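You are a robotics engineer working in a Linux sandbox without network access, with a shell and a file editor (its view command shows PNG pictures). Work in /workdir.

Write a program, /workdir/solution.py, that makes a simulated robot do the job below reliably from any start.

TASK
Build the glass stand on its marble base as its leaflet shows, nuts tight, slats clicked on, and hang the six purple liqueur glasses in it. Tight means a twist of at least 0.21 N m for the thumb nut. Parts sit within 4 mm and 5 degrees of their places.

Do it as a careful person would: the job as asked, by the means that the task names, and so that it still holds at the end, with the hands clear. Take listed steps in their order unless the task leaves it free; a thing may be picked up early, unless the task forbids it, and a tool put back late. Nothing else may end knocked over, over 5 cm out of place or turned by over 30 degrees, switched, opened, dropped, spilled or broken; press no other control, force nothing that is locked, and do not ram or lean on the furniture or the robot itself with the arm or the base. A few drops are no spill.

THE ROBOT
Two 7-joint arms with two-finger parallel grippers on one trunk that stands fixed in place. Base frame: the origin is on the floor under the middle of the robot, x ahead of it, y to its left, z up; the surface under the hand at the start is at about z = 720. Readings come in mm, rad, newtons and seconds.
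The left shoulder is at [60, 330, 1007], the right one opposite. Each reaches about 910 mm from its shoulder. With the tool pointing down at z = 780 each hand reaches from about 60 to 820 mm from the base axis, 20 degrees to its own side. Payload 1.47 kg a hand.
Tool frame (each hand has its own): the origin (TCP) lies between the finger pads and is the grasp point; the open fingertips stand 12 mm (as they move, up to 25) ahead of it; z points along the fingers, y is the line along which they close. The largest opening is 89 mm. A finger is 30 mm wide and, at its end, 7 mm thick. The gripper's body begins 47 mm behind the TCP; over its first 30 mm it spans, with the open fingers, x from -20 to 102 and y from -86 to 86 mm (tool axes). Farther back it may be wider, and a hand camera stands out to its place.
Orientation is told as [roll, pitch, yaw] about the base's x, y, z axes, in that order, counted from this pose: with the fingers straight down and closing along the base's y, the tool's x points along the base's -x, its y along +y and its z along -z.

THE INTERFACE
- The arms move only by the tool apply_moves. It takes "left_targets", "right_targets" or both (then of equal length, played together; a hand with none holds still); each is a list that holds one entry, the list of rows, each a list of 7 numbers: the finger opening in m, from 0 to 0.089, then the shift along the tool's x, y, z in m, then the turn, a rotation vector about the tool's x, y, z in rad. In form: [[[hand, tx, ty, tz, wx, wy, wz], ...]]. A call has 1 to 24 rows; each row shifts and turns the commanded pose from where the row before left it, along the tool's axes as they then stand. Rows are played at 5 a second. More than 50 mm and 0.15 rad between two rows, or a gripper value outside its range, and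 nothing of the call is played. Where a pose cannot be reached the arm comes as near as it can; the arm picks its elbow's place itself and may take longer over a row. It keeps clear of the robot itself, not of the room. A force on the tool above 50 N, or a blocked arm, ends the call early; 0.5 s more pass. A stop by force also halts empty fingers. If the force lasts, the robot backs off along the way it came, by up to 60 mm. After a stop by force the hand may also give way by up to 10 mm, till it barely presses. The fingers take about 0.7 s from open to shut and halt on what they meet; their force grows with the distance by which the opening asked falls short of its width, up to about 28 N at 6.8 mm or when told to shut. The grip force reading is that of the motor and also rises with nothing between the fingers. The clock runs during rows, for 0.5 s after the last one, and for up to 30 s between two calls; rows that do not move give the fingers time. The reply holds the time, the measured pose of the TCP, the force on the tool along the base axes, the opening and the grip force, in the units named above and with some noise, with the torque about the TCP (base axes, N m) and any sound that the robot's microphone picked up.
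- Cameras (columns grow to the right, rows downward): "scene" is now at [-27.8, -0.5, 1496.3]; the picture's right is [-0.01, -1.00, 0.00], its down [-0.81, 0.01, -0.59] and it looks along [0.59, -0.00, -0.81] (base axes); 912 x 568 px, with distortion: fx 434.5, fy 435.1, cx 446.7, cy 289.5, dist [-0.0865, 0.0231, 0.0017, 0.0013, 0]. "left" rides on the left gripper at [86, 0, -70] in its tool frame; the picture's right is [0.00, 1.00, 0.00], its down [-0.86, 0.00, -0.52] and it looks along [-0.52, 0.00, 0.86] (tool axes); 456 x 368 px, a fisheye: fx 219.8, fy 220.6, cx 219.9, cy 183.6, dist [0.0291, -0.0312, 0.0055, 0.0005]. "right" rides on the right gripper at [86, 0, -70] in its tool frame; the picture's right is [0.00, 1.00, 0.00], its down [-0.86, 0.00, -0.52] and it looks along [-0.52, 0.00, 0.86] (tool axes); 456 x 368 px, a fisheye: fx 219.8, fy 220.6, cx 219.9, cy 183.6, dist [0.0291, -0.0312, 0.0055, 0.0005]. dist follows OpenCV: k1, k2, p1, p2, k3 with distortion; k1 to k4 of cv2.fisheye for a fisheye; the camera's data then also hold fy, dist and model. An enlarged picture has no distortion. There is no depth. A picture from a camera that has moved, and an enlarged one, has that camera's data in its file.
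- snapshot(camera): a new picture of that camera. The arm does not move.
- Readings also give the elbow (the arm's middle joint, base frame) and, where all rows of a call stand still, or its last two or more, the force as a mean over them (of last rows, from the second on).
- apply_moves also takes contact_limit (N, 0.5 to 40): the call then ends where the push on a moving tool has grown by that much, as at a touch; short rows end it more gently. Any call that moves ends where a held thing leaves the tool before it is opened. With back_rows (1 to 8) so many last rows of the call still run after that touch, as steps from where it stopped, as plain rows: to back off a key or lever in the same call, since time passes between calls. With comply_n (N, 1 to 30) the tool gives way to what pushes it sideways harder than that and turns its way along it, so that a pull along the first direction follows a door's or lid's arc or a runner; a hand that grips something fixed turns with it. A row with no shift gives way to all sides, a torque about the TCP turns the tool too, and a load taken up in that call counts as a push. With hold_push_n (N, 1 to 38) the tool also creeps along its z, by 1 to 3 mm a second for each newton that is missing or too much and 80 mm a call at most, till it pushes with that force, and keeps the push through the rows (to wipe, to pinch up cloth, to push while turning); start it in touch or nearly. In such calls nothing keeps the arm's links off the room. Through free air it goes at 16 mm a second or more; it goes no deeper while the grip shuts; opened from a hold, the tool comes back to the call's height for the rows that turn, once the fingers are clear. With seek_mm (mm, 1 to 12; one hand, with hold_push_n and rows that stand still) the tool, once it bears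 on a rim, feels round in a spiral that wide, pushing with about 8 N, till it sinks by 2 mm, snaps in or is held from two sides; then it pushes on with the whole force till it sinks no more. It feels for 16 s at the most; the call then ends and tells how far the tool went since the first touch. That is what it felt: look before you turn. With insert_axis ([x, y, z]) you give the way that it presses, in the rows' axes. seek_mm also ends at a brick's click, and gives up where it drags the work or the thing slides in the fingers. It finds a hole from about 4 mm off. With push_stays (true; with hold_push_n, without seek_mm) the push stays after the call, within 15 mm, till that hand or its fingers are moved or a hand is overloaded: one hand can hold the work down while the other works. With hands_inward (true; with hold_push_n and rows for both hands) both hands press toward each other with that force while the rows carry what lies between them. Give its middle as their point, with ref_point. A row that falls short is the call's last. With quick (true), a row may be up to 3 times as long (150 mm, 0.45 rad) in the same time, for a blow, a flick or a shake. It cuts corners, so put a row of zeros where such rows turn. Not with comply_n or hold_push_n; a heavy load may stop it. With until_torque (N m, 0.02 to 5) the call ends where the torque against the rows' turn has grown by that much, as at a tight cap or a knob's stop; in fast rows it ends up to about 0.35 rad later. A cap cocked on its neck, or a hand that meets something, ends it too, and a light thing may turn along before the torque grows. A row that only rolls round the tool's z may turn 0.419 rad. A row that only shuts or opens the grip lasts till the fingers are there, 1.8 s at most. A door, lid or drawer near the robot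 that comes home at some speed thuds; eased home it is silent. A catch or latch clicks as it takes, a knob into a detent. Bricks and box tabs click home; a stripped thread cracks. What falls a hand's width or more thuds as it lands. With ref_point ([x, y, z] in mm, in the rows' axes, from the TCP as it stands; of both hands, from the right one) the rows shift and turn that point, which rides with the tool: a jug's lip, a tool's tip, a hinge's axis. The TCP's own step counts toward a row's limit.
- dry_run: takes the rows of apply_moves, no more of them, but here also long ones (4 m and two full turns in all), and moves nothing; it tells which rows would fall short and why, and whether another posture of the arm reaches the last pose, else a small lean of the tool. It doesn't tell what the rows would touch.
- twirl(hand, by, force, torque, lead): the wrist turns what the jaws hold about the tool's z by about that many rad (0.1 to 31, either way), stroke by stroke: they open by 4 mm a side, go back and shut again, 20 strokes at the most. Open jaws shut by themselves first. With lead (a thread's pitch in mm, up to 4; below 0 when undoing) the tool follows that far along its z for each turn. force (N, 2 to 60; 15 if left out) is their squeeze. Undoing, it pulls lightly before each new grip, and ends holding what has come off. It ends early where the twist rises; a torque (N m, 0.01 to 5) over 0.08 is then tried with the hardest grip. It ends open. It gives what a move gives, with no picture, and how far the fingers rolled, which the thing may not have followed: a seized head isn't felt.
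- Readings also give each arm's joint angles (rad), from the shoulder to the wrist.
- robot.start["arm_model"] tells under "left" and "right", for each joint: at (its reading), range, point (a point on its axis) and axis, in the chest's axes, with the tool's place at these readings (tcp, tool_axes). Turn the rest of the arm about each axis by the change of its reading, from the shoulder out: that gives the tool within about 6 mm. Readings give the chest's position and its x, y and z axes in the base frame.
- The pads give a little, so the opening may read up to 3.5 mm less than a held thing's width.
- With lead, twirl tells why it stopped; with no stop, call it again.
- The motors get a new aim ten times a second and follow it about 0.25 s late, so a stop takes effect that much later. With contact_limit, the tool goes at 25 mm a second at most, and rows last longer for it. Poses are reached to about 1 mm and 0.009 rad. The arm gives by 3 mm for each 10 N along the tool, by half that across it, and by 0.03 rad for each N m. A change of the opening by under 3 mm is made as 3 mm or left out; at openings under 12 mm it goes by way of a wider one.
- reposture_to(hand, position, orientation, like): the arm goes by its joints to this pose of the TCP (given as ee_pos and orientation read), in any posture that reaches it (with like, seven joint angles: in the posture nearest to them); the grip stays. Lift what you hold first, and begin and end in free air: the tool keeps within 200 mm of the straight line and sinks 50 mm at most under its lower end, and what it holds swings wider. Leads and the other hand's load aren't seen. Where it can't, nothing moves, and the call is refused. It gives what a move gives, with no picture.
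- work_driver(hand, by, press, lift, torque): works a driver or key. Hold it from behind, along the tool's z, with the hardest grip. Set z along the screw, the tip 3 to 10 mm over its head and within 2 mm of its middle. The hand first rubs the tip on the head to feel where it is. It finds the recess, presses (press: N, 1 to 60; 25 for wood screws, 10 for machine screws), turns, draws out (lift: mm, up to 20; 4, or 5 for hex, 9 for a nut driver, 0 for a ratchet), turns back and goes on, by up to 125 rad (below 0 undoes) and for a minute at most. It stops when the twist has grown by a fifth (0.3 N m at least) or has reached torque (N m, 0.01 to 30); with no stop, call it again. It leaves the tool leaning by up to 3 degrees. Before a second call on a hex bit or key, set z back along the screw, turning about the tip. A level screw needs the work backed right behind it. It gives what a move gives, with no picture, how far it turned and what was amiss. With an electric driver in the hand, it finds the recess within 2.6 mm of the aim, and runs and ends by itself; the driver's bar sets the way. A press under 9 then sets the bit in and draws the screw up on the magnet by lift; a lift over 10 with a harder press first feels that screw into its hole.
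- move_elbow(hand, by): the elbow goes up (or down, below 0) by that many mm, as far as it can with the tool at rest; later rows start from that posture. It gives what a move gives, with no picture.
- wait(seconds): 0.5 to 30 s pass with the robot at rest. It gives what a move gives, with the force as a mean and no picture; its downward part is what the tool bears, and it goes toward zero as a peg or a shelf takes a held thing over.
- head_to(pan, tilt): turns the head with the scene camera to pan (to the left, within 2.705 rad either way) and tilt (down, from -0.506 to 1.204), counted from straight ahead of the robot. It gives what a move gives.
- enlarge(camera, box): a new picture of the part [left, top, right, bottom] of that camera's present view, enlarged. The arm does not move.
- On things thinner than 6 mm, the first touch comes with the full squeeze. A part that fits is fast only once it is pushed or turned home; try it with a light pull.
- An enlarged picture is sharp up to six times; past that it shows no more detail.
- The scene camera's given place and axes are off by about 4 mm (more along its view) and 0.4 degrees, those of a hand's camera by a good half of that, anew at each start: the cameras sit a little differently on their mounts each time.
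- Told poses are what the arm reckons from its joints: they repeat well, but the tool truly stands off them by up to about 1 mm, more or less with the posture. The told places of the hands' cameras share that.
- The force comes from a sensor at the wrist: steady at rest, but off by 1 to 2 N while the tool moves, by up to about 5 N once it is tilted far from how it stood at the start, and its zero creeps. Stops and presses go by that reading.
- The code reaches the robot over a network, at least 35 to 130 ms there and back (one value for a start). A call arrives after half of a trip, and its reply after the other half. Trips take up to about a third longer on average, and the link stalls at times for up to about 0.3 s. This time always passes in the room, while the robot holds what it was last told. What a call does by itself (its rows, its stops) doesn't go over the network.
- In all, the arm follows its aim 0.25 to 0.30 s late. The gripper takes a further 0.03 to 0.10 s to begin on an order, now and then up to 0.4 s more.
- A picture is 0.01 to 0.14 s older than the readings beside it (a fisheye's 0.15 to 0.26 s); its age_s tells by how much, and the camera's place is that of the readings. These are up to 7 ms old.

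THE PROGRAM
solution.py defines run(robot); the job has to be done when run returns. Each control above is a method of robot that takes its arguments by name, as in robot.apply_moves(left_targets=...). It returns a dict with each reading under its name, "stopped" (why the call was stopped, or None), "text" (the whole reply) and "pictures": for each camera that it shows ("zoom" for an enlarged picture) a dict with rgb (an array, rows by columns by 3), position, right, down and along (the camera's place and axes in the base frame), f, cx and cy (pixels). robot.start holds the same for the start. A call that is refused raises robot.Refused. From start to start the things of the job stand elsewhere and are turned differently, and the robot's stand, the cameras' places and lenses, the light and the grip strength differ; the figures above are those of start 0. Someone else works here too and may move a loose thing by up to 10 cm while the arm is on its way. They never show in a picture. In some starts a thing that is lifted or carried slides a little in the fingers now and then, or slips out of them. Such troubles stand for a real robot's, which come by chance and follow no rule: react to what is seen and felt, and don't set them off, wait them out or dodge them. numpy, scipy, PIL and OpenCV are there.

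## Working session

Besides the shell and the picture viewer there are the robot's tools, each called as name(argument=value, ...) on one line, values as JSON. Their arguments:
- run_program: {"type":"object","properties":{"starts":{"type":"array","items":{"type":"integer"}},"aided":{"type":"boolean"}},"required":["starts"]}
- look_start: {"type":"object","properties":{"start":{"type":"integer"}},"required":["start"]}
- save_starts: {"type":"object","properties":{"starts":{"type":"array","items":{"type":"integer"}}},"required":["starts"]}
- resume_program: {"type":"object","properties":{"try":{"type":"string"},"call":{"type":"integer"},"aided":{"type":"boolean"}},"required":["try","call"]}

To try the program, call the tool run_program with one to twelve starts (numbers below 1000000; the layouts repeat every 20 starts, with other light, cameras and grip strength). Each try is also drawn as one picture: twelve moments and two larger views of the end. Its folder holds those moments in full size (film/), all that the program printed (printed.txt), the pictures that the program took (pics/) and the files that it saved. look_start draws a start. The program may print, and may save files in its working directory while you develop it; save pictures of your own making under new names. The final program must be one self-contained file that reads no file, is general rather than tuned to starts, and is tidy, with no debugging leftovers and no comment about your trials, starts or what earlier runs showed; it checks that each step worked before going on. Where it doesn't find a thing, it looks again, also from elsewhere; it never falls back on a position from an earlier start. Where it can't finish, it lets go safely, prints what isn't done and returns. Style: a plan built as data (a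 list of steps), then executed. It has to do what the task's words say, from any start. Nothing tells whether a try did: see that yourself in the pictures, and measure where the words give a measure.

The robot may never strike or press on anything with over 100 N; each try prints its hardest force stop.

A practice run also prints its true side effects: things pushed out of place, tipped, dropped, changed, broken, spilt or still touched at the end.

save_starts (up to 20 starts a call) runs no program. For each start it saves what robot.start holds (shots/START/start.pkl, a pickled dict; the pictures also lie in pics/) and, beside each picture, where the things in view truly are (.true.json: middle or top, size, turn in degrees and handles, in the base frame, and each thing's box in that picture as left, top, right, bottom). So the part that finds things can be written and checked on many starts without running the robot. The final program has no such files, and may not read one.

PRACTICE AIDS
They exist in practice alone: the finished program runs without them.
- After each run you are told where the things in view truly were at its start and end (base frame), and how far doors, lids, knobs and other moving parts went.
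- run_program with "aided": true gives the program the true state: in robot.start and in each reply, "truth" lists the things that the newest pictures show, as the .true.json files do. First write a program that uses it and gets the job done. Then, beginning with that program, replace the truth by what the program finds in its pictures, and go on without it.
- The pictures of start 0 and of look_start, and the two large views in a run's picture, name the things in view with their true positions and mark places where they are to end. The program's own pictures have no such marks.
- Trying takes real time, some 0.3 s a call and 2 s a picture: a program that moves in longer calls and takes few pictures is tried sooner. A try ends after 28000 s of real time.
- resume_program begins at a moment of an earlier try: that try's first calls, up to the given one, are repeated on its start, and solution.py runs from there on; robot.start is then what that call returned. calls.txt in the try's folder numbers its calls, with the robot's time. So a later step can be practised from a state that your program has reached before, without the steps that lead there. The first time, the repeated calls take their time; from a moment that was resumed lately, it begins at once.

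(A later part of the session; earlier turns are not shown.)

```bash
cd /workdir && cat src/a_geometry.py src/b_vision.py
```

```text
"""Builds the glass stand on its marble base and hangs the six liqueur glasses in it.

Lengths are in mm and angles in rad. A pose is a 4 x 4 matrix in the robot's base frame. A part's own frame
has its origin in the middle of its underside; the stand's frame lies on the table, with x along the beam.
"""
from copy import copy
from dataclasses import dataclass
from functools import cached_property
from itertools import islice, product

import cv2
import numpy as np
from scipy import ndimage
from scipy.spatial.transform import Rotation

# The kit, and where the leaflet puts its parts in the stand's frame.
TABLE = 720.0
SLAB_SIZE, SLAB_TOP, SOCKET_TOP = (280.0, 140.0), 20.0, 40.0
POST_X, POST_LENGTH, STUD_LENGTH = 118.0, 112.0, 31.0
BEAM_HEIGHT, TENON_HEIGHT, TENON_X = 18.0, 14.0, (78.0, 26.0, -26.0, -78.0)
NUT_HEIGHT, THREAD_PITCH, NUT_TORQUE = 16.0, 1.25, 0.32
SLAT_LENGTH, SLAT_PLATE, SLAT_HEIGHT = 136.0, 7.0, 21.0
GLASS_HEIGHT, GLASS_X, GLASS_Y, GLASS_Z = 110.0, (52.0, 0.0, -52.0), 48.0, 49.7
POST_TOP = SLAB_TOP + POST_LENGTH
BEAM_TOP = POST_TOP + BEAM_HEIGHT


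class Trouble(Exception):
    """A step did not work out."""


# ---------------------------------------------------------------------------------------------- poses

def frame(x=0.0, y=0.0, z=0.0, yaw=0.0):
    c, s = np.cos(yaw), np.sin(yaw)
    return np.array([[c, -s, 0, x], [s, c, 0, y], [0, 0, 1, z], [0, 0, 0, 1.0]])


def pose_of(axes, position):
    pose = np.eye(4)
    pose[:3, :3], pose[:3, 3] = axes, position
    return pose


def turn(vector):
    return Rotation.from_rotvec(vector).as_matrix()


def turn_between(a, b):
    """The rotation vector, in base axes, that takes pose a's axes to pose b's."""
    return Rotation.from_matrix(b[:3, :3] @ a[:3, :3].T).as_rotvec()


def inverse(pose):
    return np.linalg.inv(pose)


def carry(pose, points):
    return np.asarray(points, float) @ pose[:3, :3].T + pose[:3, 3]


def nudged(pose, step, pivot=(0, 0, 0)):
    """The pose shifted by step[:3] and turned by step[3:], in base axes, about its own point `pivot`."""
    point, spin = carry(pose, pivot), turn(step[3:6])
    return pose_of(spin @ pose[:3, :3], point + spin @ (pose[:3, 3] - point) + step[:3])


def shifted(pose, x=0.0, y=0.0, z=0.0):
    return frame(x, y, z) @ pose


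def heading(pose):
    """The yaw of a part or of a tool, read from its y axis."""
    return np.arctan2(-pose[0, 1], pose[1, 1])


def lean(pose):
    return np.arccos(min(1.0, abs(pose[2, 2])))


def wrap(angle, period=2 * np.pi):
    return (angle + period / 2) % period - period / 2


def apart(a, b):
    return np.linalg.norm(a[:2, 3] - b[:2, 3])


def distance(a, b):
    return np.linalg.norm(a[:3, 3] - b[:3, 3])


def ramp(value, zero, one):
    return np.clip((value - zero) / (one - zero), 0, 1)


# --------------------------------------------------------------------------------------------- shapes

def rectangle(length, width, x=0.0, y=0.0):
    return np.array([[1, -1], [1, 1], [-1, 1], [-1, -1]]) * [length / 2, width / 2] + [x, y]


def circle(diameter, x=0.0, corners=24, phase=0.0):
    angles = (np.arange(corners) + phase) * 2 * np.pi / corners
    return np.c_[np.cos(angles), np.sin(angles)] * diameter / 2 + [x, 0]


def chamfered(length, width, cut):
    corners = zip(rectangle(length, width - 2 * cut), rectangle(length - 2 * cut, width), (-1, 1, -1, 1))
    return np.array([point for *pair, order in corners for point in pair[::order]])


def rounded(length, width, radius):
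    arcs = circle(2 * radius, corners=16)[np.arange(17) % 16]
    middles = rectangle(length - 2 * radius, width - 2 * radius)[[1, 2, 3, 0]]
    return np.vstack([middle + arcs[4 * i:4 * i + 5] for i, middle in enumerate(middles)])


class Shape:
    """A body as points along its edges, to match with pictures, and as convex solids, which hide things.

    Each point has the normals of the two faces that meet there. A soft edge shows only as an outline.
    """

    def __init__(self):
        self.points, self.tangents, self.faces = np.zeros((0, 3)), np.zeros((0, 3)), np.zeros((0, 2, 3))
        self.soft, self.solids = np.zeros(0, bool), []

    def edge(self, a, b, faces, soft=False):
        a, b = np.array(a, float), np.array(b, float)
        length = np.linalg.norm(b - a)
        count = max(1, int(length))
        self.points = np.r_[self.points, a + np.outer((np.arange(count) + 0.5) / count, b - a)]
        self.tangents = np.r_[self.tangents, [(b - a) / length] * count]
        self.faces = np.r_[self.faces, [faces] * count]
        self.soft = np.r_[self.soft, [soft] * count]

    def prism(self, outline, low, high, top_outline=None, soft=(), hidden=(), bevel=0.0):
        """Adds an upright prism or frustum; `soft` and `hidden` name its "top", "side" or "bottom" edges."""
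        under = np.c_[outline, np.full(len(outline), low)]
        over = np.c_[outline if top_outline is None else top_outline, np.full(len(outline), high)]
        normals = np.cross(np.roll(under, -1, 0) - under, over - under)
        normals /= np.linalg.norm(normals, axis=1, keepdims=True)
        for i in range(len(outline)):
            edges = {"top": (over[i - 1], over[i], [[0, 0, 1], normals[i - 1]]),
                     "side": (under[i], over[i], [normals[i], normals[i - 1]]),
                     "bottom": (under[i - 1], under[i], [[0, 0, -1], normals[i - 1]])}
            for name, (a, b, faces) in edges.items():
                inwards = np.sum(faces, axis=0) * bevel / 2 * (name != "side")
                if name not in hidden:
                    self.edge(a - inwards, b - inwards, faces, name in soft)
        self.solids.append((np.r_[normals, [[0, 0, 1], [0, 0, -1]]], np.r_[(normals * under).sum(1), high, -low]))
        return self

    def lathe(self, profile, corners=24):
        """Adds a round body, given as (height, diameter) pairs, that shows only as an outline."""
        bands = [np.tile([0.0, 0.0, -1.0], (corners, 1))]
        for (low, under), (high, over) in zip(profile, profile[1:]):
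            self.prism(circle(under, 0, corners), low, high, circle(over, 0, corners), ("side",), ("top", "bottom"))
            bands.append(self.solids[-1][0][:corners])
        for (z, diameter), below, above in zip(profile, bands, bands[1:] + [-bands[0]]):
            ring = at_heights(circle(diameter, 0, corners), z)
            for i in range(corners):
                self.edge(ring[i - 1], ring[i], [below[i - 1], above[i - 1]], True)
        return self

    def add(self, other, pose):
        axes = pose[:3, :3].T
        self.points = np.r_[self.points, carry(pose, other.points)]
        self.tangents, self.faces = np.r_[self.tangents, other.tangents @ axes], np.r_[self.faces, other.faces @ axes]
        self.soft = np.r_[self.soft, other.soft]
        self.solids += other.solids_at(pose)
        return self

    def hole(self, outline, z):
        for a, b in zip(outline, np.roll(outline, -1, 0)):
            self.edge([*a, z], [*b, z], [[0, 0, 1], [0, 0, 1]])
        return self

    def solids_at(self, pose, margin=0.0):
        turned = [(normals @ pose[:3, :3].T, offsets) for normals, offsets in self.solids]
        return [(normals, offsets + normals @ pose[:3, 3] + margin) for normals, offsets in turned]

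    @cached_property
    def cloud(self):
        """The edge points thinned to one in each 4 mm cube, for clearance checks."""
        return self.points[np.unique(np.round(self.points / 4), axis=0, return_index=True)[1]]

    @cached_property
    def middle(self):
        return (self.points.min(0) + self.points.max(0)) / 2


def base_shape():
    shape = Shape().prism(rectangle(*SLAB_SIZE), 2, SLAB_TOP, hidden=("bottom", "side"), bevel=1.2)
    for x in (POST_X, -POST_X):
        shape.prism(rectangle(31.6, 31.6, x), SLAB_TOP, SOCKET_TOP).hole(rectangle(25.1, 25.1, x), SOCKET_TOP)
    return shape


def stud_shape(low):
    tip = POST_LENGTH + STUD_LENGTH
    shape = Shape().prism(circle(7.8), low, tip - 1.5, soft=("side",), hidden=("top", "bottom"))
    return shape.prism(circle(7.8), tip - 1.5, tip, circle(5.8), hidden=("side", "bottom"))


def post_shape():
    return stud_shape(POST_LENGTH).prism(chamfered(24.0, 24.0, 1.2), 0, POST_LENGTH, soft=("side",), bevel=1.2)


def beam_shape():
    shape = Shape().prism(rectangle(266.0, 24.0), 0, BEAM_HEIGHT)
    for x in TENON_X:
        shape.prism(rectangle(16.6, 7.4, x), BEAM_HEIGHT, BEAM_HEIGHT + TENON_HEIGHT)
    return shape.hole(circle(9.55, POST_X), BEAM_HEIGHT).hole(circle(9.55, -POST_X), BEAM_HEIGHT)


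def nut_shape():
    shape = Shape().prism(circle(29.1, corners=12, phase=0.5), 6, NUT_HEIGHT, soft=("side",))
    return shape.hole(circle(8.6), NUT_HEIGHT)


def slat_shape():
    shape = Shape().prism(rounded(38.0, SLAT_LENGTH, 8.8), 0, SLAT_PLATE, soft=("side",))
    return shape.prism(rectangle(38.0, 23.7), SLAT_PLATE, SLAT_HEIGHT).hole(rectangle(18.9, 8.9), SLAT_HEIGHT)


def glass_shape():
    """A glass, upside down."""
    shape = Shape().lathe([(108.3, 35.6), (GLASS_HEIGHT, 35.6)], corners=48)
    return shape.lathe([(0, 33), (10, 35.5), (20, 35.5), (30, 33.5), (40, 27), (47, 18), (53, 8), (59, 5), (100, 5)])


def finger_shape():
    """The outline of the open fingertips as a hand's camera sees it, in the tool frame."""
    shape, faces = Shape(), [[1, 0, 0]] * 2
    for side in (1, -1):
        for a, b in (((12, 44.45, 11.4), (-10, 44.45, 11.4)), ((-13.5, 44.45, 7), (-13.5, 44.45, -8)),
                     ((16.5, 46.5, 10.4), (16.5, 50.5, 10.4))):
            shape.edge(np.multiply(a, (1, side, 1)), np.multiply(b, (1, side, 1)), faces)
    return shape


def at_heights(outline, *heights):
    return np.array([[x, y, z] for z in heights for x, y in outline], float)


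def lattice(xs, ys):
    return [(x, y) for x in xs for y in ys]


@dataclass(eq=False)
class Kind:
    """A kind of part: its shape, how it is spotted and how it is held."""
    name: str
    count: int
    shape: Shape
    period: float          # the yaw after which it looks the same
    yaws: int              # so many yaws are tried within that period
    probes: list           # (colour, weight, points); a negative weight means "not this colour"
    sure: float = 0.55     # a find counts from this score on
    grips: tuple = ()      # (width, height of the fingertips, yaw); the first is the one to build with

    @cached_property
    def height(self):
        return self.shape.points[:, 2].max()

    @cached_property
    def radius(self):
        return np.linalg.norm(self.shape.cloud[:, :2], axis=1).max()


BASE = Kind("base", 1, base_shape(), np.pi, 90, [
    ("brass", 1, at_heights(np.r_[rectangle(28, 28, POST_X), rectangle(28, 28, -POST_X)], 38)),
    ("marble", 1, at_heights(lattice((-130, -65, 0, 65, 130), (-60, -30, 30, 60)), 20)),
    ("marble", -0.5, at_heights(lattice((-100, -30, 30, 100), (-82, 82)), 20))])
POST = Kind("post", 2, post_shape(), np.pi / 2, 1, [
    ("walnut", 1, at_heights(circle(17, corners=4), 10, 35, 60, 85, 108)),
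    ("brass", 1, at_heights([(0, 0)], 120, 126, 132, 138)),
    ("walnut", -0.3, at_heights(circle(44, corners=8), 112))], grips=((24, 85, 0),))
BEAM = Kind("beam", 1, beam_shape(), np.pi, 120, [
    ("walnut", 1, at_heights(lattice(np.linspace(-128, 128, 9), (-7, 7)), 18)),
    ("walnut", -0.5, at_heights(lattice((-125, -60, 0, 60, 125), (-22, 22)), 10)),
    ("walnut", -0.3, at_heights(lattice((-142, 142), (0,)), 10)),
    ("dark", 0.3, at_heights(lattice((-POST_X, POST_X), (0,)), 18))], grips=((24, 4, 0), (24, 12, 0)))
NUT = Kind("nut", 2, nut_shape(), np.pi / 6, 1, [
    ("brass", 1, at_heights(circle(21, corners=10), 16)),
    ("brass", -0.7, at_heights(circle(42, corners=10), 12))], sure=0.5, grips=((28, 6, 0),))
SLAT = Kind("slat", 4, slat_shape(), np.pi, 36, [
    ("beech", 1, at_heights(lattice((-13, 13), (-60, -42, -24, 24, 42, 60)), 7)),
    ("beech", -0.5, at_heights(lattice((-27, 27), (-55, -30, 30, 55)), 4)),
    ("beech", -0.3, at_heights(lattice((-8, 8), (-76, 76)), 4)),
    ("dark", 0.5, at_heights(lattice((-5, 0, 5), (0,)), 21))], grips=((24, 8, 0), (38, 3, np.pi / 2)))
GLASS = Kind("glass", 6, glass_shape(), np.pi / 12, 1, [
    ("purple", 1, at_heights(circle(29, corners=12), 109)),
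    ("purple", 0.7, at_heights(circle(16, corners=4), 15, 35)),
    ("purple", -0.5, at_heights(circle(44, corners=12), 109))], sure=0.4, grips=((36, 101, 0),))
KINDS = (POST, BEAM, NUT, SLAT, GLASS)
STUD = Kind("stud", 2, stud_shape(POST_LENGTH + BEAM_HEIGHT + 1), np.pi / 12, 1, [])


@dataclass(eq=False)
class Part:
    kind: Kind
    pose: np.ndarray
    quality: float = 1.0

    @property
    def cloud(self):
        return carry(self.pose, self.kind.shape.cloud)

    def solids(self, margin=0.0):
        return self.kind.shape.solids_at(self.pose, margin)

    def within(self, pose):
        """The part, given in a frame that has this pose."""
        return Part(self.kind, pose @ self.pose, self.quality)


def joined(parts):
    shape = Shape()
    for part in parts:
        shape.add(part.kind.shape, part.pose)
    return shape


def fingertip(opening):
    """How far the fingertips stand ahead of the TCP at this opening."""
    return float(np.interp(opening, (0, 12, 24, 36, 50, 70, 89), (24, 24.9, 24.8, 24.2, 22.8, 18.5, 12)))


def hand_boxes(opening):
    """The gripper as boxes (low corner, high corner) in the tool frame; each reaches back to the wrist."""
    tip, half = fingertip(opening), opening / 2
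    knuckle = np.interp(opening, (0, 24, 44, 89), (52, 63, 72, 87))
    boxes = [((-32, -54, -250), (32, 54, -46)), ((-40, -54, -250), (40, 54, -80)),
             ((-62, -25, -250), (0, 25, -83)), ((0, -16, -250), (105, 16, -64))]
    for low, high, depth, wide in ((half, half + 7, tip, 15), (half, half + 13, tip - 10, 15),
                                   (half, half + 20, tip - 38, 19), (half, half + 34, tip - 50, 19),
                                   (half, knuckle, tip - 60, 9)):
        boxes += [((-wide, low, -250), (wide, high, depth)), ((-wide, -high, -250), (wide, -low, depth))]
    return np.array(boxes, float)


def box_solid(pose, low, high):
    normals = np.r_[pose[:3, :3].T, -pose[:3, :3].T]
    return normals, np.r_[high, -np.asarray(low)] + normals @ pose[:3, 3]


def gap(points, solids):
    """About how far the points keep from the convex solids; below 0 where one is inside."""
    if not len(points):
        return np.inf
    return min(((points @ normals.T - offsets).max(1).min() for normals, offsets in solids), default=np.inf)


def behind(points, eye, solids):
    """Which points have one of the convex solids between themselves and the eye."""
    hidden, rays = np.zeros(len(points), bool), eye - points
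    for normals, offsets in solids:
        rate = rays @ normals.T
        cross = (offsets - points @ normals.T) / np.where(np.abs(rate) < 1e-9, 1e-9, rate)
        hidden |= np.where(rate < 0, cross, 0).max(1) < np.where(rate < 0, 1, cross).min(1)
    return hidden

< truncated lines 366-392 >
...olours - self.tint, axis=1) < radius]
            self.tint = np.median(near, axis=0) if len(near) else self.tint

    def pixels(self, told, points):
        """About where the points lie in the camera's whole picture; good enough for aiming."""
        local = carry(inverse(told), points)
        radius = np.hypot(local[:, 0], local[:, 1]) + 1e-9
        angle = np.minimum(np.arctan2(radius, local[:, 2]), 1.4)
        spread = angle if self.lens["model"] == "fisheye" else np.tan(angle)
        return local[:, :2] * (spread / radius)[:, None] * self.lens["f"] + [self.lens["cx"], self.lens["cy"]]

    def enlarge(self, told, points, blockers=()):
        """An enlarged view that takes in the points, as far as the camera can."""
        pixels = np.clip(self.pixels(told, points), 0, self.size)
        middle = (pixels.min(0) + pixels.max(0)) / 2
        half = np.clip(np.ptp(pixels, axis=0) * 0.54 + 6, 32, self.size / 2 - 2)
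        middle = np.clip(middle, half + 1, self.size - half - 1)
        box = [float(value) for value in np.r_[middle - half, middle + half]]
        return View(self.robot.enlarge(camera=self.name, box=box)["pictures"]["zoom"], self, blockers)


class View:
    """An enlarged picture, with the solids known to block parts of it."""

    def __init__(self, picture, camera, blockers=()):
        self.rgb, self.camera, self.blockers = picture["rgb"], camera, list(blockers)
        self.told, self.focal = camera_pose(picture), picture["f"]
        self.centre = np.array([picture["cx"], picture["cy"]])
        self.size = np.array(self.rgb.shape[1::-1])
        self.lab = cv2.cvtColor(self.rgb.astype(np.float32) / 255, cv2.COLOR_RGB2Lab)

    @property
    def pose(self):
        return self.told @ self.camera.correction

    def past(self, parts, margin=1.0):
        """The same view, with these parts among what blocks it."""
        view = copy(self)
        view.blockers = self.blockers + [solid for part in parts for solid in part.solids(margin)]
        return view

    def project(self, points, pose=None):
        pose = self.pose if pose is None else pose
        local = (points - pose[:3, 3]) @ pose[:3, :3]
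        return local[..., :2] / np.maximum(local[..., 2:], 1.0) * self.focal + self.centre

    def shows(self, points, border=4):
        pixels = self.project(points)
        inside = ((pixels > border) & (pixels < self.size - border)).all(-1)
        return inside & ~behind(points, self.pose[:3, 3], self.blockers)

    def scale(self, point):
        """Pixels to a millimetre at this point."""
        return self.focal / max(1.0, (point - self.pose[:3, 3]) @ self.pose[:3, 2])

    @cached_property
    def colours(self):
        """For each material, how much each pixel looks like it, from 0 to 1."""
        red, yellow = np.moveaxis(chroma(self.rgb) - self.camera.tint.astype(np.float32), -1, 0)
        hue, strength = np.degrees(np.arctan2(red, yellow)), np.hypot(red, yellow)
        light = cv2.GaussianBlur(self.lab[..., 0], (0, 0), 0.9)
        pale = (strength < 0.15) & (light > 30)
        shade = light / (np.median(light[pale]) if pale.mean() > 0.02 else 65.0)
        brightest = cv2.dilate(light, np.ones((25, 25), np.uint8))
        contrast = cv2.morphologyEx(light, cv2.MORPH_GRADIENT, np.ones((5, 5), np.uint8)) / (light + 20)
        return {
            "brass": ramp(yellow, 0.12, 0.28) * ramp(hue, 27, 20) * ramp(hue, -30, -20),
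            "beech": (ramp(red, 0.02, 0.06) * ramp(hue, 12, 20) * ramp(yellow, -0.12, -0.07)
                      * ramp(shade - 0.25 * ramp(hue, 48, 70), 0.55, 0.72)),
            "walnut": (ramp(red, 0.025, 0.07) * ramp(hue, 24, 34) * ramp(yellow, -0.2, -0.13)
                       * ramp(shade - 0.15 * ramp(hue, 55, 80), 0.95, 0.78)),
            "purple": ramp(yellow, -0.13, -0.23) * ramp(red, -0.02, 0.05) * ramp(hue, 115, 130),
            "marble": ramp(yellow, -0.04, -0.09) * ramp(strength, 0.3, 0.22) * ramp(shade, 0.5, 0.7),
            "table": ((strength < 0.11) & (shade > 0.35) | (light > 93)) & (contrast < 0.06),
            "dark": ramp(light / (brightest + 1), 0.7, 0.45)}

    def colour_at(self, colour, points):
        """The likeness to that material at points given as a 2D array of places; NaN outside the picture."""
        pixels = self.project(points).astype(np.float32)
        return cv2.remap(self.colours[colour].astype(np.float32), pixels[..., 0], pixels[..., 1],
                         cv2.INTER_LINEAR, borderMode=cv2.BORDER_CONSTANT, borderValue=np.nan)

    def bare_top(self, points, seeds):
        """Which of the points show plain table that stretches, with no edge between, to some of the seeds."""
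        regions = ndimage.label(ndimage.binary_opening(self.colours["table"], iterations=2))[0]
        u, v = np.moveaxis(np.round(self.project(points)).clip(-1, self.size).astype(int) + 1, -1, 0)
        regions = np.pad(regions, 1)[v, u]
        return (regions > 0) & (np.bincount(regions[seeds], minlength=regions.max() + 1) > 10)[regions]


def spot(view, kind, middle, radius, floor=TABLE, cell=2.5):
    """Poses within `radius` of `middle` at which the colours suit an upright part, best first."""
    pad = int(max(np.linalg.norm(points[:, :2], axis=1).max() for _, _, points in kind.probes) / cell) + 2
    half = int(radius / cell)
    steps = np.arange(-half - pad, half + pad + 1) * cell
    xs, ys = np.meshgrid(middle[0] + steps, middle[1] + steps, indexing="ij")
    layers = {(colour, z): np.nan_to_num(view.colour_at(colour, np.stack([xs, ys, 0 * xs + floor + z], -1)), nan=0.45)
              for colour, _, points in kind.probes for z in set(points[:, 2])}
    span = 2 * half + 1
    best, best_yaw = np.full((span, span), -1.0), np.zeros((span, span))
    for yaw in np.arange(kind.yaws) * kind.period / kind.yaws:
        score = np.zeros((span, span), np.float32)
        for colour, weight, points in kind.probes:
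            cells = np.round(carry(frame(yaw=yaw), points)[:, :2] / cell).astype(int) + pad
            for (i, j), z in zip(cells, points[:, 2]):
                score += layers[colour, z][i:i + span, j:j + span] * (weight / len(points))
        best_yaw[score > best] = yaw
        best = np.maximum(best, score)
    best = cv2.GaussianBlur(best, (0, 0), 0.7) / sum(weight for _, weight, _ in kind.probes if weight > 0)
    peaks = np.argwhere((best == ndimage.maximum_filter(best, 7)) & (best > 0.45))
    poses = (frame(xs[i + pad, j + pad], ys[i + pad, j + pad], floor, best_yaw[i, j])
             for i, j in sorted(peaks, key=lambda peak: -best[tuple(peak)])[:60])
    return list(islice((pose for pose in poses if in_sight(view, kind, pose)), 2 * kind.count + 3))


def in_sight(view, kind, pose):
    points = np.vstack([points for _, weight, points in kind.probes if weight > 0])
    return view.shows(carry(pose, points)).mean() > 0.8


def match_edges(view, shape, pose, eye, reach):
    """For the shape's visible edge points: the point, the normal in the picture, the edge found, its strength."""
    local_eye = carry(inverse(pose), eye[:3, 3])
    facing = np.einsum("ijk,ik->ij", shape.faces, local_eye - shape.points) > 0
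    chosen = np.flatnonzero(np.where(shape.soft, facing[:, 0] ^ facing[:, 1], facing.any(1)))
    chosen = chosen[view.shows(carry(pose, shape.points[chosen]), 6)]
    chosen = chosen[::1 + len(chosen) // 700]
    chosen = chosen[~behind(shape.points[chosen], local_eye, shape.solids_at(np.eye(4), -0.7))]
    points = shape.points[chosen]
    pixels = view.project(carry(pose, points), eye)
    along = view.project(carry(pose, points + shape.tangents[chosen]), eye) - pixels
    length = np.linalg.norm(along, axis=1)
    keep = length > 0.3 * view.scale(carry(pose, shape.middle))
    points, pixels, along = points[keep], pixels[keep], along[keep] / length[keep, None]
    normals = along[:, ::-1] * [1, -1]
    if not len(points):
        return points, normals, pixels, np.zeros(0)
    offsets = np.arange(-int(reach) - 3.0, int(reach) + 4.0)
    profile = 0
    for side in (-2.0, 0.0, 2.0):
        grid = (pixels[:, None] + normals[:, None] * offsets[:, None] + side * along[:, None]).astype(np.float32)
        profile = profile + cv2.remap(view.lab, grid[..., 0], grid[..., 1], cv2.INTER_LINEAR,
                                      borderMode=cv2.BORDER_REPLICATE) / 3
    slope = np.sqrt((ndimage.gaussian_filter1d(profile, 1.0, axis=1, order=1) ** 2 * [1, 3, 3]).sum(2))
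    peak = (slope >= np.roll(slope, 1, 1)) & (slope >= np.roll(slope, -1, 1)) & (np.abs(offsets) <= reach)
    merit = np.sqrt(slope) * peak * np.exp(-0.5 * (offsets / reach) ** 2)
    rows, best = np.arange(len(points)), np.clip(merit.argmax(1), 1, len(offsets) - 2)
    before, at, after = slope[rows, best - 1], slope[rows, best], slope[rows, best + 1]
    offset = offsets[best] + np.clip(0.5 * (before - after) / np.minimum(before - 2 * at + after, -1e-6), -0.5, 0.5)
    return points, normals, pixels + normals * offset[:, None], ramp(at, 0.4, 1.6) * (merit.max(1) > 0)


@dataclass
class Fit:
    pose: np.ndarray
    quality: float       # the share of the visible edge points that lie on an edge of the picture


def fit(shape, pose, views, freedom, search=3.0, axes=np.eye(3), camera_freedom=None):
    """Moves the shape till its edges lie on those in the views.

    `freedom` is the spread expected of its shift and turn along `axes`; `search` is how far, in mm, edges are
    first looked for. With `camera_freedom`, the correction of the views' camera is fitted too.
    """
    spread = np.r_[freedom, np.zeros(6) if camera_freedom is None else camera_freedom].astype(float)
    free = np.flatnonzero(spread)
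    scales = [view.scale(carry(pose, shape.middle)) for view in views]
    least = [max(2.0, 0.4 * scale) for scale in scales]

    def unpack(values):
        step = np.zeros(12)
        step[free] = values * spread[free]
        return nudged(pose, np.r_[axes @ step[:3], axes @ step[3:6]], shape.middle), nudged(np.eye(4), step[6:])

    def misses(values, matches):
        moved, change = unpack(values)
        return np.concatenate([((view.project(carry(moved, points), view.pose @ change) - found) * normals).sum(1)
                               for view, (points, normals, found, _) in zip(views, matches)])

    values = np.zeros(len(free))
    for share in (1.0, 0.7, 0.45, 0.25, 0.12, 0.0):
        moved, change = unpack(values)
        reaches = [max(low, share * search * scale) for low, scale in zip(least, scales)]
        matches = [match_edges(view, shape, moved, view.pose @ change, reach) for view, reach in zip(views, reaches)]
        strength = np.concatenate([match[3] for match in matches])
        counts = np.array([len(match[3]) for match in matches])
        reach, say = np.repeat(reaches, counts), np.repeat(np.minimum(1, 150 / (counts + 1)), counts)
        if len(strength) < 12:
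            return Fit(pose, 0.0)
        miss = misses(values, matches)
        slopes = np.array([misses(values + 0.01 * unit, matches) - miss for unit in np.eye(len(free))]).T / 0.01
        step = np.zeros(len(free))
        for _ in range(4):
            weight = say * strength / (1 + ((miss + slopes @ step) / (0.4 * reach)) ** 2) / (1.0 + reach) ** 2
            step = np.linalg.solve(slopes.T @ (slopes * weight[:, None]) + np.eye(len(free)),
                                   -slopes.T @ (weight * miss) - values)
        values = values + step
    moved, change = unpack(values)
    if camera_freedom is not None:
        views[0].camera.correction = views[0].camera.correction @ change
    quality = (strength * ramp(np.abs(miss + slopes @ step), 0.75 * reach, 0.4 * reach)).mean()
    return Fit(moved, float(quality))


def best_fit(shape, guesses, *how):
    return max((fit(shape, guess, *how) for guess in guesses), key=lambda result: result.quality, default=Fit(None, 0))


def climb(shape, guesses, *how):
    """The best fit of a long thing, tried again from places beside it for as long as that improves it."""
    hops = [frame(x) for x in (-22, -14, -8, -4, 4, 8, 14, 22)] + [frame(y=y) for y in (-9, -4, 4, 9)]
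    best = best_fit(shape, guesses, *how)
    while 0 < best.quality < 0.9:
        again = best_fit(shape, [best.pose @ hop for hop in hops], *how)
        if again.quality < best.quality + 0.02:
            break
        best = again
    return best


def likeness(view, kind, pose):
    """How well the colours in the view suit the part at this pose, from 0 to 1."""
    score = total = 0.0
    for colour, weight, points in kind.probes:
        points = carry(pose, points)
        points = points[view.shows(points, 1)]
        if len(points):
            score += weight * view.colour_at(colour, points[None]).mean()
            total += max(weight, 0)
    return max(0.0, score / total) if total else 0.0


def find(view, kind, middle, radius, floor=TABLE):
    """The upright parts of this kind that the view shows near `middle`."""
    found = [refine(view, kind, guess) for guess in spot(view, kind, middle, radius, floor)]
    return distinct([part for part in found if part.quality > kind.sure])


def outline(view, kind, guess):
    """The fit of an upright part's edges near the guess."""
    search = climb if kind is BEAM else best_fit
    result = search(kind.shape, variants(kind, guess), [view], upright(kind, 4), 4)
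    result = best_fit(kind.shape, variants(kind, result.pose, 0.2), [view], upright(kind, 2), 2)
    loosely = fit(kind.shape, result.pose, [view], np.add(upright(kind, 1), (0, 0, 1, 0.004, 0.004, 0)), 1)
    return Fit(result.pose, max(result.quality, loosely.quality))


def refine(view, kind, guess):
    """The part as the view shows it near the guess, with a score for its edges and its colours."""
    result = outline(view, kind, guess)
    return Part(kind, result.pose, result.quality * np.sqrt(likeness(view, kind, result.pose)))


def gone(view, part):
    """Whether the view shows the part's place with neither its colours nor its edges there."""
    return (in_sight(view, part.kind, part.pose) and likeness(view, part.kind, part.pose) < 0.25
            and outline(view, part.kind, part.pose).quality < 0.6)


def distinct(parts):
    """The parts, surest first, without those that would take up the same room as a surer one."""
    kept = []
    for part in sorted(parts, key=lambda part: -part.quality):
        if all(gap(part.cloud, other.solids()) > 0.5 for other in kept):
            kept.append(part)
    return kept


def variants(kind, pose, share=1.0):
    """The pose at several yaws over a share of the period, for parts whose colours do not tell their yaw."""
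    count = 1 if kind not in (POST, NUT) else 6 if kind is POST and share == 1 else 3
    return [pose @ frame(yaw=share * wrap(kind.period * i / count, kind.period)) for i in range(count)]


def upright(kind, shift):
    """The freedom of a part that stands on something level."""
    return (shift, shift, 0, 0, 0, 0 if kind is GLASS else 0.15)
```

```bash
cd /workdir && sed -n 1,32p src/b_vision.py; cat src/c_arm.py src/d_bench.py
```

```text
# --------------------------------------------------------------------------------------------- vision

def chroma(rgb):
    """Redness and yellowness of each pixel, whatever its brightness."""
    logs = np.log(cv2.GaussianBlur(rgb.astype(np.float32), (0, 0), 0.9) + 4)
    return np.stack([logs[..., 0] - logs[..., 1], logs[..., 1] - logs[..., 2]], -1)


def camera_pose(picture):
    left, _, right = np.linalg.svd(np.array([picture["right"], picture["down"], picture["along"]], float).T)
    return pose_of(left @ right, picture["position"])


class Camera:
    """One camera: its lens, the colour it gives the table, and the error of its told place."""

    def __init__(self, robot, name):
        self.robot, self.name, self.lens = robot, name, robot.start["pictures"][name]
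        self.correction = np.eye(4)
        self.size = np.array(self.lens["rgb"].shape[1::-1])
        table = at_heights(lattice(range(300, 700, 6), range(-400, 400, 6)), TABLE)
        u, v = np.clip(self.pixels(camera_pose(self.lens), table), 0, self.size - 1).astype(int).T
        colours = chroma(self.lens["rgb"])[v, u][self.lens["rgb"][v, u, 1] > 70]
        self.tint = np.array([0.09, 0.15])
        for radius in (0.12, 0.08, 0.05, 0.05):
            near = colours[np.linalg.norm(colours - self.tint, axis=1) < radius]
            self.tint = np.median(near, axis=0) if len(near) else self.tint

    def pixels(self, told, points):
        """About where the points lie in the camera's whole picture; good enough for aiming."""
        local = carry(inverse(told), points)
        radius = np.hypot(local[:, 0], local[:, 1]) + 1e-9
# ----------------------------------------------------------------------------------------------- arms

DOWN = np.diag([-1.0, 1.0, -1.0, 1.0])
REACH = 640.0


def tilt_of(tool):
    """The rotation vector that leans a tool from straight down to where it points."""
    axis = np.cross([0, 0, -1], tool[:3, 2])
    return axis / (np.linalg.norm(axis) + 1e-12) * np.arccos(np.clip(-tool[2, 2], -1, 1))


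def tool_at(position, yaw, tilt=(0, 0, 0)):
    return pose_of(turn(tilt) @ (frame(yaw=yaw) @ DOWN)[:3, :3], position)


class Arm:
    """One arm with its gripper and its camera."""

    def __init__(self, robot, name):
        self.robot, self.name, self.side = robot, name, 1 if name == "left" else -1
        self.read(robot.start)
        chest = pose_of(np.transpose(robot.start["chest axes"]), robot.start["chest position"])
        self.shoulder = carry(chest, (60, 330 * self.side, 0))
        self.rest = tool_at((330, 480 * self.side, 1030), 1.3 * self.side)
        self.camera = Camera(robot, name)
        self.mount = inverse(self.pose) @ camera_pose(self.camera.lens)
        self.opening = min(89.0, self.width)

    def read(self, reply):
        axes = Rotation.from_euler("xyz", reply[self.name + "_orientation"]).as_matrix()
        self.pose = pose_of(axes, reply[self.name + "_ee_pos"]) @ DOWN
        self.force, self.torque = (np.array(reply[self.name + key]) for key in ("_ft_force", "_wrist_torque"))
        self.width, self.joints = reply[self.name + "_grip_width"], reply[self.name + "_joint angles"]
        self.stopped, self.text = reply.get("stopped"), reply.get("text", "")

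    def stretch(self, tool):
        """How far the wrist is from the shoulder with the tool at this pose."""
        x, y, z = carry(inverse(tool), self.shoulder)
        return np.hypot(np.hypot(x, y) - 76, z + 247)

    def azimuth(self, position):
        return np.arctan2(position[1] - self.shoulder[1], position[0] - self.shoulder[0])

    def wrist(self, tool):
        """The wrist's roll from its end stop, from 0 to a full turn."""
        yaw = heading(nudged(tool, np.r_[0, 0, 0, -tilt_of(tool)]))
        return self.side * (yaw - self.azimuth(tool[:3, 3])) % (2 * np.pi)

    def reaches(self, tool):
        return self.stretch(tool) < REACH and 0.3 < self.wrist(tool) < 5.9

    def leaned(self, tool):
        """The pose, leaning outwards as much as it takes to be within reach."""
        outwards = self.azimuth(tool[:3, 3])
        step = 0.01 * np.array([0, 0, 0, np.sin(outwards), -np.cos(outwards), 0])
        for _ in range(100):
            if self.stretch(tool) < REACH:
                break
            tool = nudged(tool, step)
        return tool

    def line(self, start, goal, step=45.0):
        """Poses along the straight way to the goal, rolling the wrist the way that its stops allow."""
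        wrists = np.array([self.wrist(start), self.wrist(goal)])
        if np.linalg.norm(turn_between(start, goal)) < 0.3 and abs(wrists[1] - wrists[0]) > np.pi:
            wrists[1] = wrists[0] + wrap(wrists[1] - wrists[0])
        elif start is self.pose:
            wrists[0] = self.joints[6] + np.pi + wrap(wrists[0] - self.joints[6] - np.pi)
        ends = np.array([np.r_[tool[:3, 3], tilt_of(tool), wrist] for tool, wrist in zip((start, goal), wrists)])
        count = max(1, int(np.ceil(np.linalg.norm(ends[1, :3] - ends[0, :3]) / step)))
        while True:
            poses = [tool_at(row[:3], self.azimuth(row) + self.side * row[6], row[3:6])
                     for row in np.linspace(ends[0], ends[1], count + 1)]
            poses = [start] + [self.leaned(pose) for pose in poses[1:-1]] + [goal]
            if count > 90 or max(np.linalg.norm(turn_between(*pair)) for pair in zip(poses, poses[1:])) < 0.145:
                return poses[1:]
            count += 1 + count // 8

    def rows(self, poses):
        steps = [inverse(before) @ after for before, after in zip([self.pose] + poses, poses)]
        return [[self.opening / 1000, *(step[:3, 3] / 1000).tolist(),
                 *Rotation.from_matrix(step[:3, :3]).as_rotvec().tolist()] for step in steps]

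    def follow(self, poses, **options):
        """Plays the poses; False if the robot ended the move early."""
        rows = self.rows(poses)
        for first in range(0, len(rows), 24):
            self.read(self.robot.apply_moves(**{self.name + "_targets": [rows[first:first + 24]]}, **options))
            if self.stopped:
                return False
        return True

    def go(self, goal, step=45.0, **options):
        return self.follow(self.line(self.pose, goal, step), **options)

    def stay(self, rows=3, **options):
        return self.follow([self.pose] * rows, **options)

    def settle(self, goal, tolerance=0.45):
        """Goes to a pose near by, and corrects what the arm misses it by."""
        for _ in range(4):
            if distance(self.pose, goal) < tolerance and np.linalg.norm(turn_between(self.pose, goal)) < tolerance / 100:
                break
            self.follow(self.line(self.pose, goal, 15) + [goal])
        if distance(self.pose, goal) > 2.5:
            raise Trouble("the arm falls short of its aim")

    def roll(self, angle, step, lead=0.0, **options):
        """Rolls the tool about its own axis, clockwise as seen from above, advancing by `lead` in each turn."""
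        angles = np.linspace(0, angle, int(abs(angle) / step) + 2)[1:]
        return self.follow([self.pose @ frame(z=lead * part / (2 * np.pi), yaw=part) for part in angles], **options)

    def grip(self, opening):
        self.opening = float(np.clip(opening, 0, 89))
        self.stay(1)

    def unwind(self):
        """Takes the posture with the elbow straight over the arm, the tool staying where it is."""
        like = [-self.side * self.azimuth(self.pose[:3, 3]), 0, 0, self.joints[3], 0, *self.joints[5:]]
        angles = Rotation.from_matrix((self.pose @ DOWN)[:3, :3]).as_euler("xyz")
        self.read(self.robot.reposture_to(hand=self.name, position=self.pose[:3, 3].tolist(),
                                          orientation=angles.tolist(), like=[float(joint) for joint in like]))

    def calibrate(self):
        """Corrects the camera's told place by where it sees the open fingers, against changing backgrounds."""
        fingers, views = finger_shape(), []
        self.grip(89)
        for _ in range(4):
            views.append(self.look(carry(self.pose, fingers.points * (1.5, 1.2, 1.5))))
            views[-1].told, views[-1].blockers = inverse(self.pose) @ views[-1].told, []
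            self.camera.correction = np.eye(4)
            for search in (5, 1.5):
                result = fit(fingers, np.eye(4), views[-2:], [0] * 6, search, camera_freedom=(3, 3, 5, 0, 0, 0.003))
            if len(views) > 1 and result.quality > 0.75:
                return
            self.roll(self.side * np.sign(self.wrist(self.pose) - np.pi) * 0.6, 0.2)
        self.camera.correction = np.eye(4)
        raise Trouble(f"the {self.name} camera does not make out its fingers")

    def look(self, points):
        """An enlarged view of the points from where the hand is, once it has come to rest."""
        self.stay(1)
        hand = [box_solid(self.pose, low - 1.5, high + 1.5) for low, high in hand_boxes(self.width) if high[0] < 80]
        return self.camera.enlarge(self.pose @ self.mount, points, hand)


# ------------------------------------------------------------------------------------------ the bench

FOUNDATION = Part(BASE, frame())
CELL = 5.0
GRID = np.stack(np.meshgrid(np.arange(150, 1000, CELL), np.arange(-700, 700, CELL), TABLE, indexing="ij"), -1)[:, :, 0]
PLAY = 9.0             # the fingers open by this much more than a part is wide
LEAST_ROOM = 3.0       # between the hand and anything that it is not to touch
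LEAFLET_SLOPE = 0.5    # the leaflets behind the work lean back by at least this much for each mm of height


def cells(points):
    index = np.round((np.asarray(points)[..., :2] - GRID[0, 0, :2]) / CELL).astype(int)
    return tuple(np.moveaxis(np.clip(index, 0, np.array(GRID.shape[:2]) - 1), -1, 0))


def footprint(points):
    """The cells of the table that lie under the points' convex hull."""
    hull = cv2.convexHull(np.transpose(cells(points))[:, ::-1].astype(np.int32))
    return cv2.fillConvexPoly(np.zeros(GRID.shape[:2], np.uint8), hull, 1) > 0


def distance_to(mask):
    return ndimage.distance_transform_edt(~mask) * CELL


def around(position, radius, low=TABLE, high=TABLE):
    return at_heights(circle(2 * radius) + position[:2], low, high)


@dataclass(eq=False)
class Grasp:
    """One way to hold a part, with the room that it leaves and the loose part that is nearest to the hand."""
    arm: Arm
    part: Part
    tool: np.ndarray
    width: float
    play: float
    room: float
    nearest: Part

    @property
    def cost(self):
        blocked = 0 if self.room >= LEAST_ROOM else 20 if self.nearest else 60
        tight = 3 * ramp(self.room, 15, LEAST_ROOM) + 0.3 * (PLAY - self.play)
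        return blocked + tight + 4 * lean(self.tool) + strain(self.arm, self.tool)


def strain(arm, tool):
    """How ill a pose suits an arm: best is near by, with the camera on the robot's side."""
    return arm.stretch(tool) / 300 + 0.25 * abs(arm.wrist(tool) - 0.8)


def building_grip(kind):
    """The tool's pose in the frame of a part that it holds for building."""
    width, tips, _ = kind.grips[0]
    return frame(z=tips + fingertip(width)) @ DOWN


def alike(part):
    """The poses in which the part would look just the same."""
    return [part.pose @ frame(yaw=yaw) for yaw in np.arange(0, 2 * np.pi - 0.01, part.kind.period)]


class Bench:
    """What is known of the table: the stand as far as it is built, the loose parts and where the top is bare."""

    def __init__(self):
        self.stand = None
        self.built = [FOUNDATION]
        self.loose, self.mistaken = [], []
        self.bare, self.depth = np.zeros(GRID.shape[:2], bool), 0.0

    def standing(self, but=()):
        return [part.within(self.stand) for part in self.built if part not in but]

    def locate(self, view, guesses, rough=False):
        """Takes the stand's pose from the view, if it shows near one of the guesses."""
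        shape, freedom = joined(self.built), (4, 4, 4 * rough, 0.005 * rough, 0.005 * rough, 0.03)
        result = climb(shape, guesses, [view], freedom, 4)
        if result.quality < 0.5:
            return False
        before = 0.0 if self.stand is None else heading(self.stand)
        self.stand = frame(*result.pose[:2, 3], TABLE, before + wrap(heading(result.pose) - before, np.pi))
        return True

    def update(self, view, middle, radius):
        """Brings the loose parts and the bare top up to date with what the view shows."""
        view, stand = view.past(self.standing()), self.standing()
        wanted = [kind for kind in KINDS if sum(part.kind is kind for part in self.built) < kind.count]
        seen = [part for kind in wanted for part in find(view, kind, middle, radius)]
        seen = [part for part in distinct(seen) if gap(part.cloud, stand[0].solids()) > -2 and not self.known_false(part)]
        kept = [part for part in self.loose if part.kind in wanted
                and not any(new.kind is part.kind and apart(new.pose, part.pose) < 22 for new in seen)
                and not gone(view, part)]
        self.loose = seen + kept
        under = distance_to(np.any([footprint(part.cloud) for part in stand[:1] + self.loose], axis=0)) < 15
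        self.bare = ndimage.binary_closing(self.bare | under | view.bare_top(GRID, under), np.ones((3, 3)))
        self.depth = max(self.depth, stand[0].cloud[:, 0].max() + 10)

    def known_false(self, part):
        return sum(other.kind is part.kind and apart(other.pose, part.pose) < 15 for other in self.mistaken) > 1

    def room_meter(self, but=()):
        """A function that tells how far the hand keeps from all else, and which loose part is nearest."""
        parts = [(part, part.cloud, part.solids()) for part in self.standing() + self.loose if part not in but]
        backs = ndimage.grey_closing(np.where(self.bare, GRID[..., 0], self.depth).max(0), 15) + CELL

        def room(tool, opening):
            boxes = hand_boxes(opening)
            corners = carry(tool, [(x, y, high[2]) for low, high in boxes for x, y in product(*zip(low[:2], high[:2]))])
            heights = corners[:, 2] - TABLE
            gaps = [((backs[cells(corners)[1]] + LEAFLET_SLOPE * heights - corners[:, 0]).min(), None),
                    (heights.min() * 8, None)]
            for part, cloud, solids in parts:
                if apart(part.pose, tool) < part.kind.radius + 160:
                    local = carry(inverse(tool), cloud)[:, None]
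                    outside = np.maximum(np.maximum(boxes[:, 0] - local, local - boxes[:, 1]), 0)
                    least = min(np.sqrt((outside ** 2).sum(2).min()), gap(corners, solids))
                    gaps.append((least, part if part in self.loose else None))
            fixed = min(least for least, part in gaps if part is None)
            return (fixed, None) if fixed < LEAST_ROOM else min(gaps, key=lambda entry: entry[0])

        return room

    def grasps(self, part, arms, to_build):
        """The ways in which these arms can take the part, best first: to build with it, or just to move it."""
        room, found = self.room_meter([part]), []
        grips, pitches = (part.kind.grips[:1], [0]) if to_build else (part.kind.grips, np.linspace(-0.6, 0.6, 9))
        for (width, tips, yaw), pitch, pose in product(grips, pitches, alike(part)):
            tip = pose @ frame(z=tips + 15 * abs(np.sin(pitch)), yaw=yaw) @ DOWN @ pose_of(turn([0, pitch, 0]), 0)
            tool = tip @ frame(z=-fingertip(width))
            able = [arm for arm in arms if arm.reaches(tool) and arm.reaches(shifted(tool, z=30))]
            for play in (PLAY, PLAY - 4) if able else ():
                space = room(tool, width + play)
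                found += [Grasp(arm, part, tool, width, play, *space) for arm in able]
                if space[0] > 2 * LEAST_ROOM:
                    break
        return sorted(found, key=lambda grasp: grasp.cost)

    def free_places(self, kind, near, keep_off):
        """Poses at which a part could be put down, out of the way of the work; roomy and near ones first."""
        lanes = carry(self.stand, at_heights(rectangle(190, 250), 0))
        taken = ~self.bare | keep_off | footprint(self.standing()[0].cloud) | footprint(lanes)
        for part in self.loose:
            taken |= footprint(part.cloud)
        space = distance_to(taken)
        spots = GRID[::2, ::2][space[::2, ::2] > 15]
        spots = spots[np.argsort(np.linalg.norm(spots[:, :2] - near[:2], axis=1))]
        yaws = np.arange(0, kind.period, np.pi / 6) if kind.period > 2 else [0]
        for margin, position, yaw in product((30, 18, 8), spots, yaws):
            pose = frame(*position, yaw)
            if space[cells(position)] > margin + 10 and space[cells(carry(pose, kind.shape.cloud))].min() > margin:
                yield Part(kind, pose)
```

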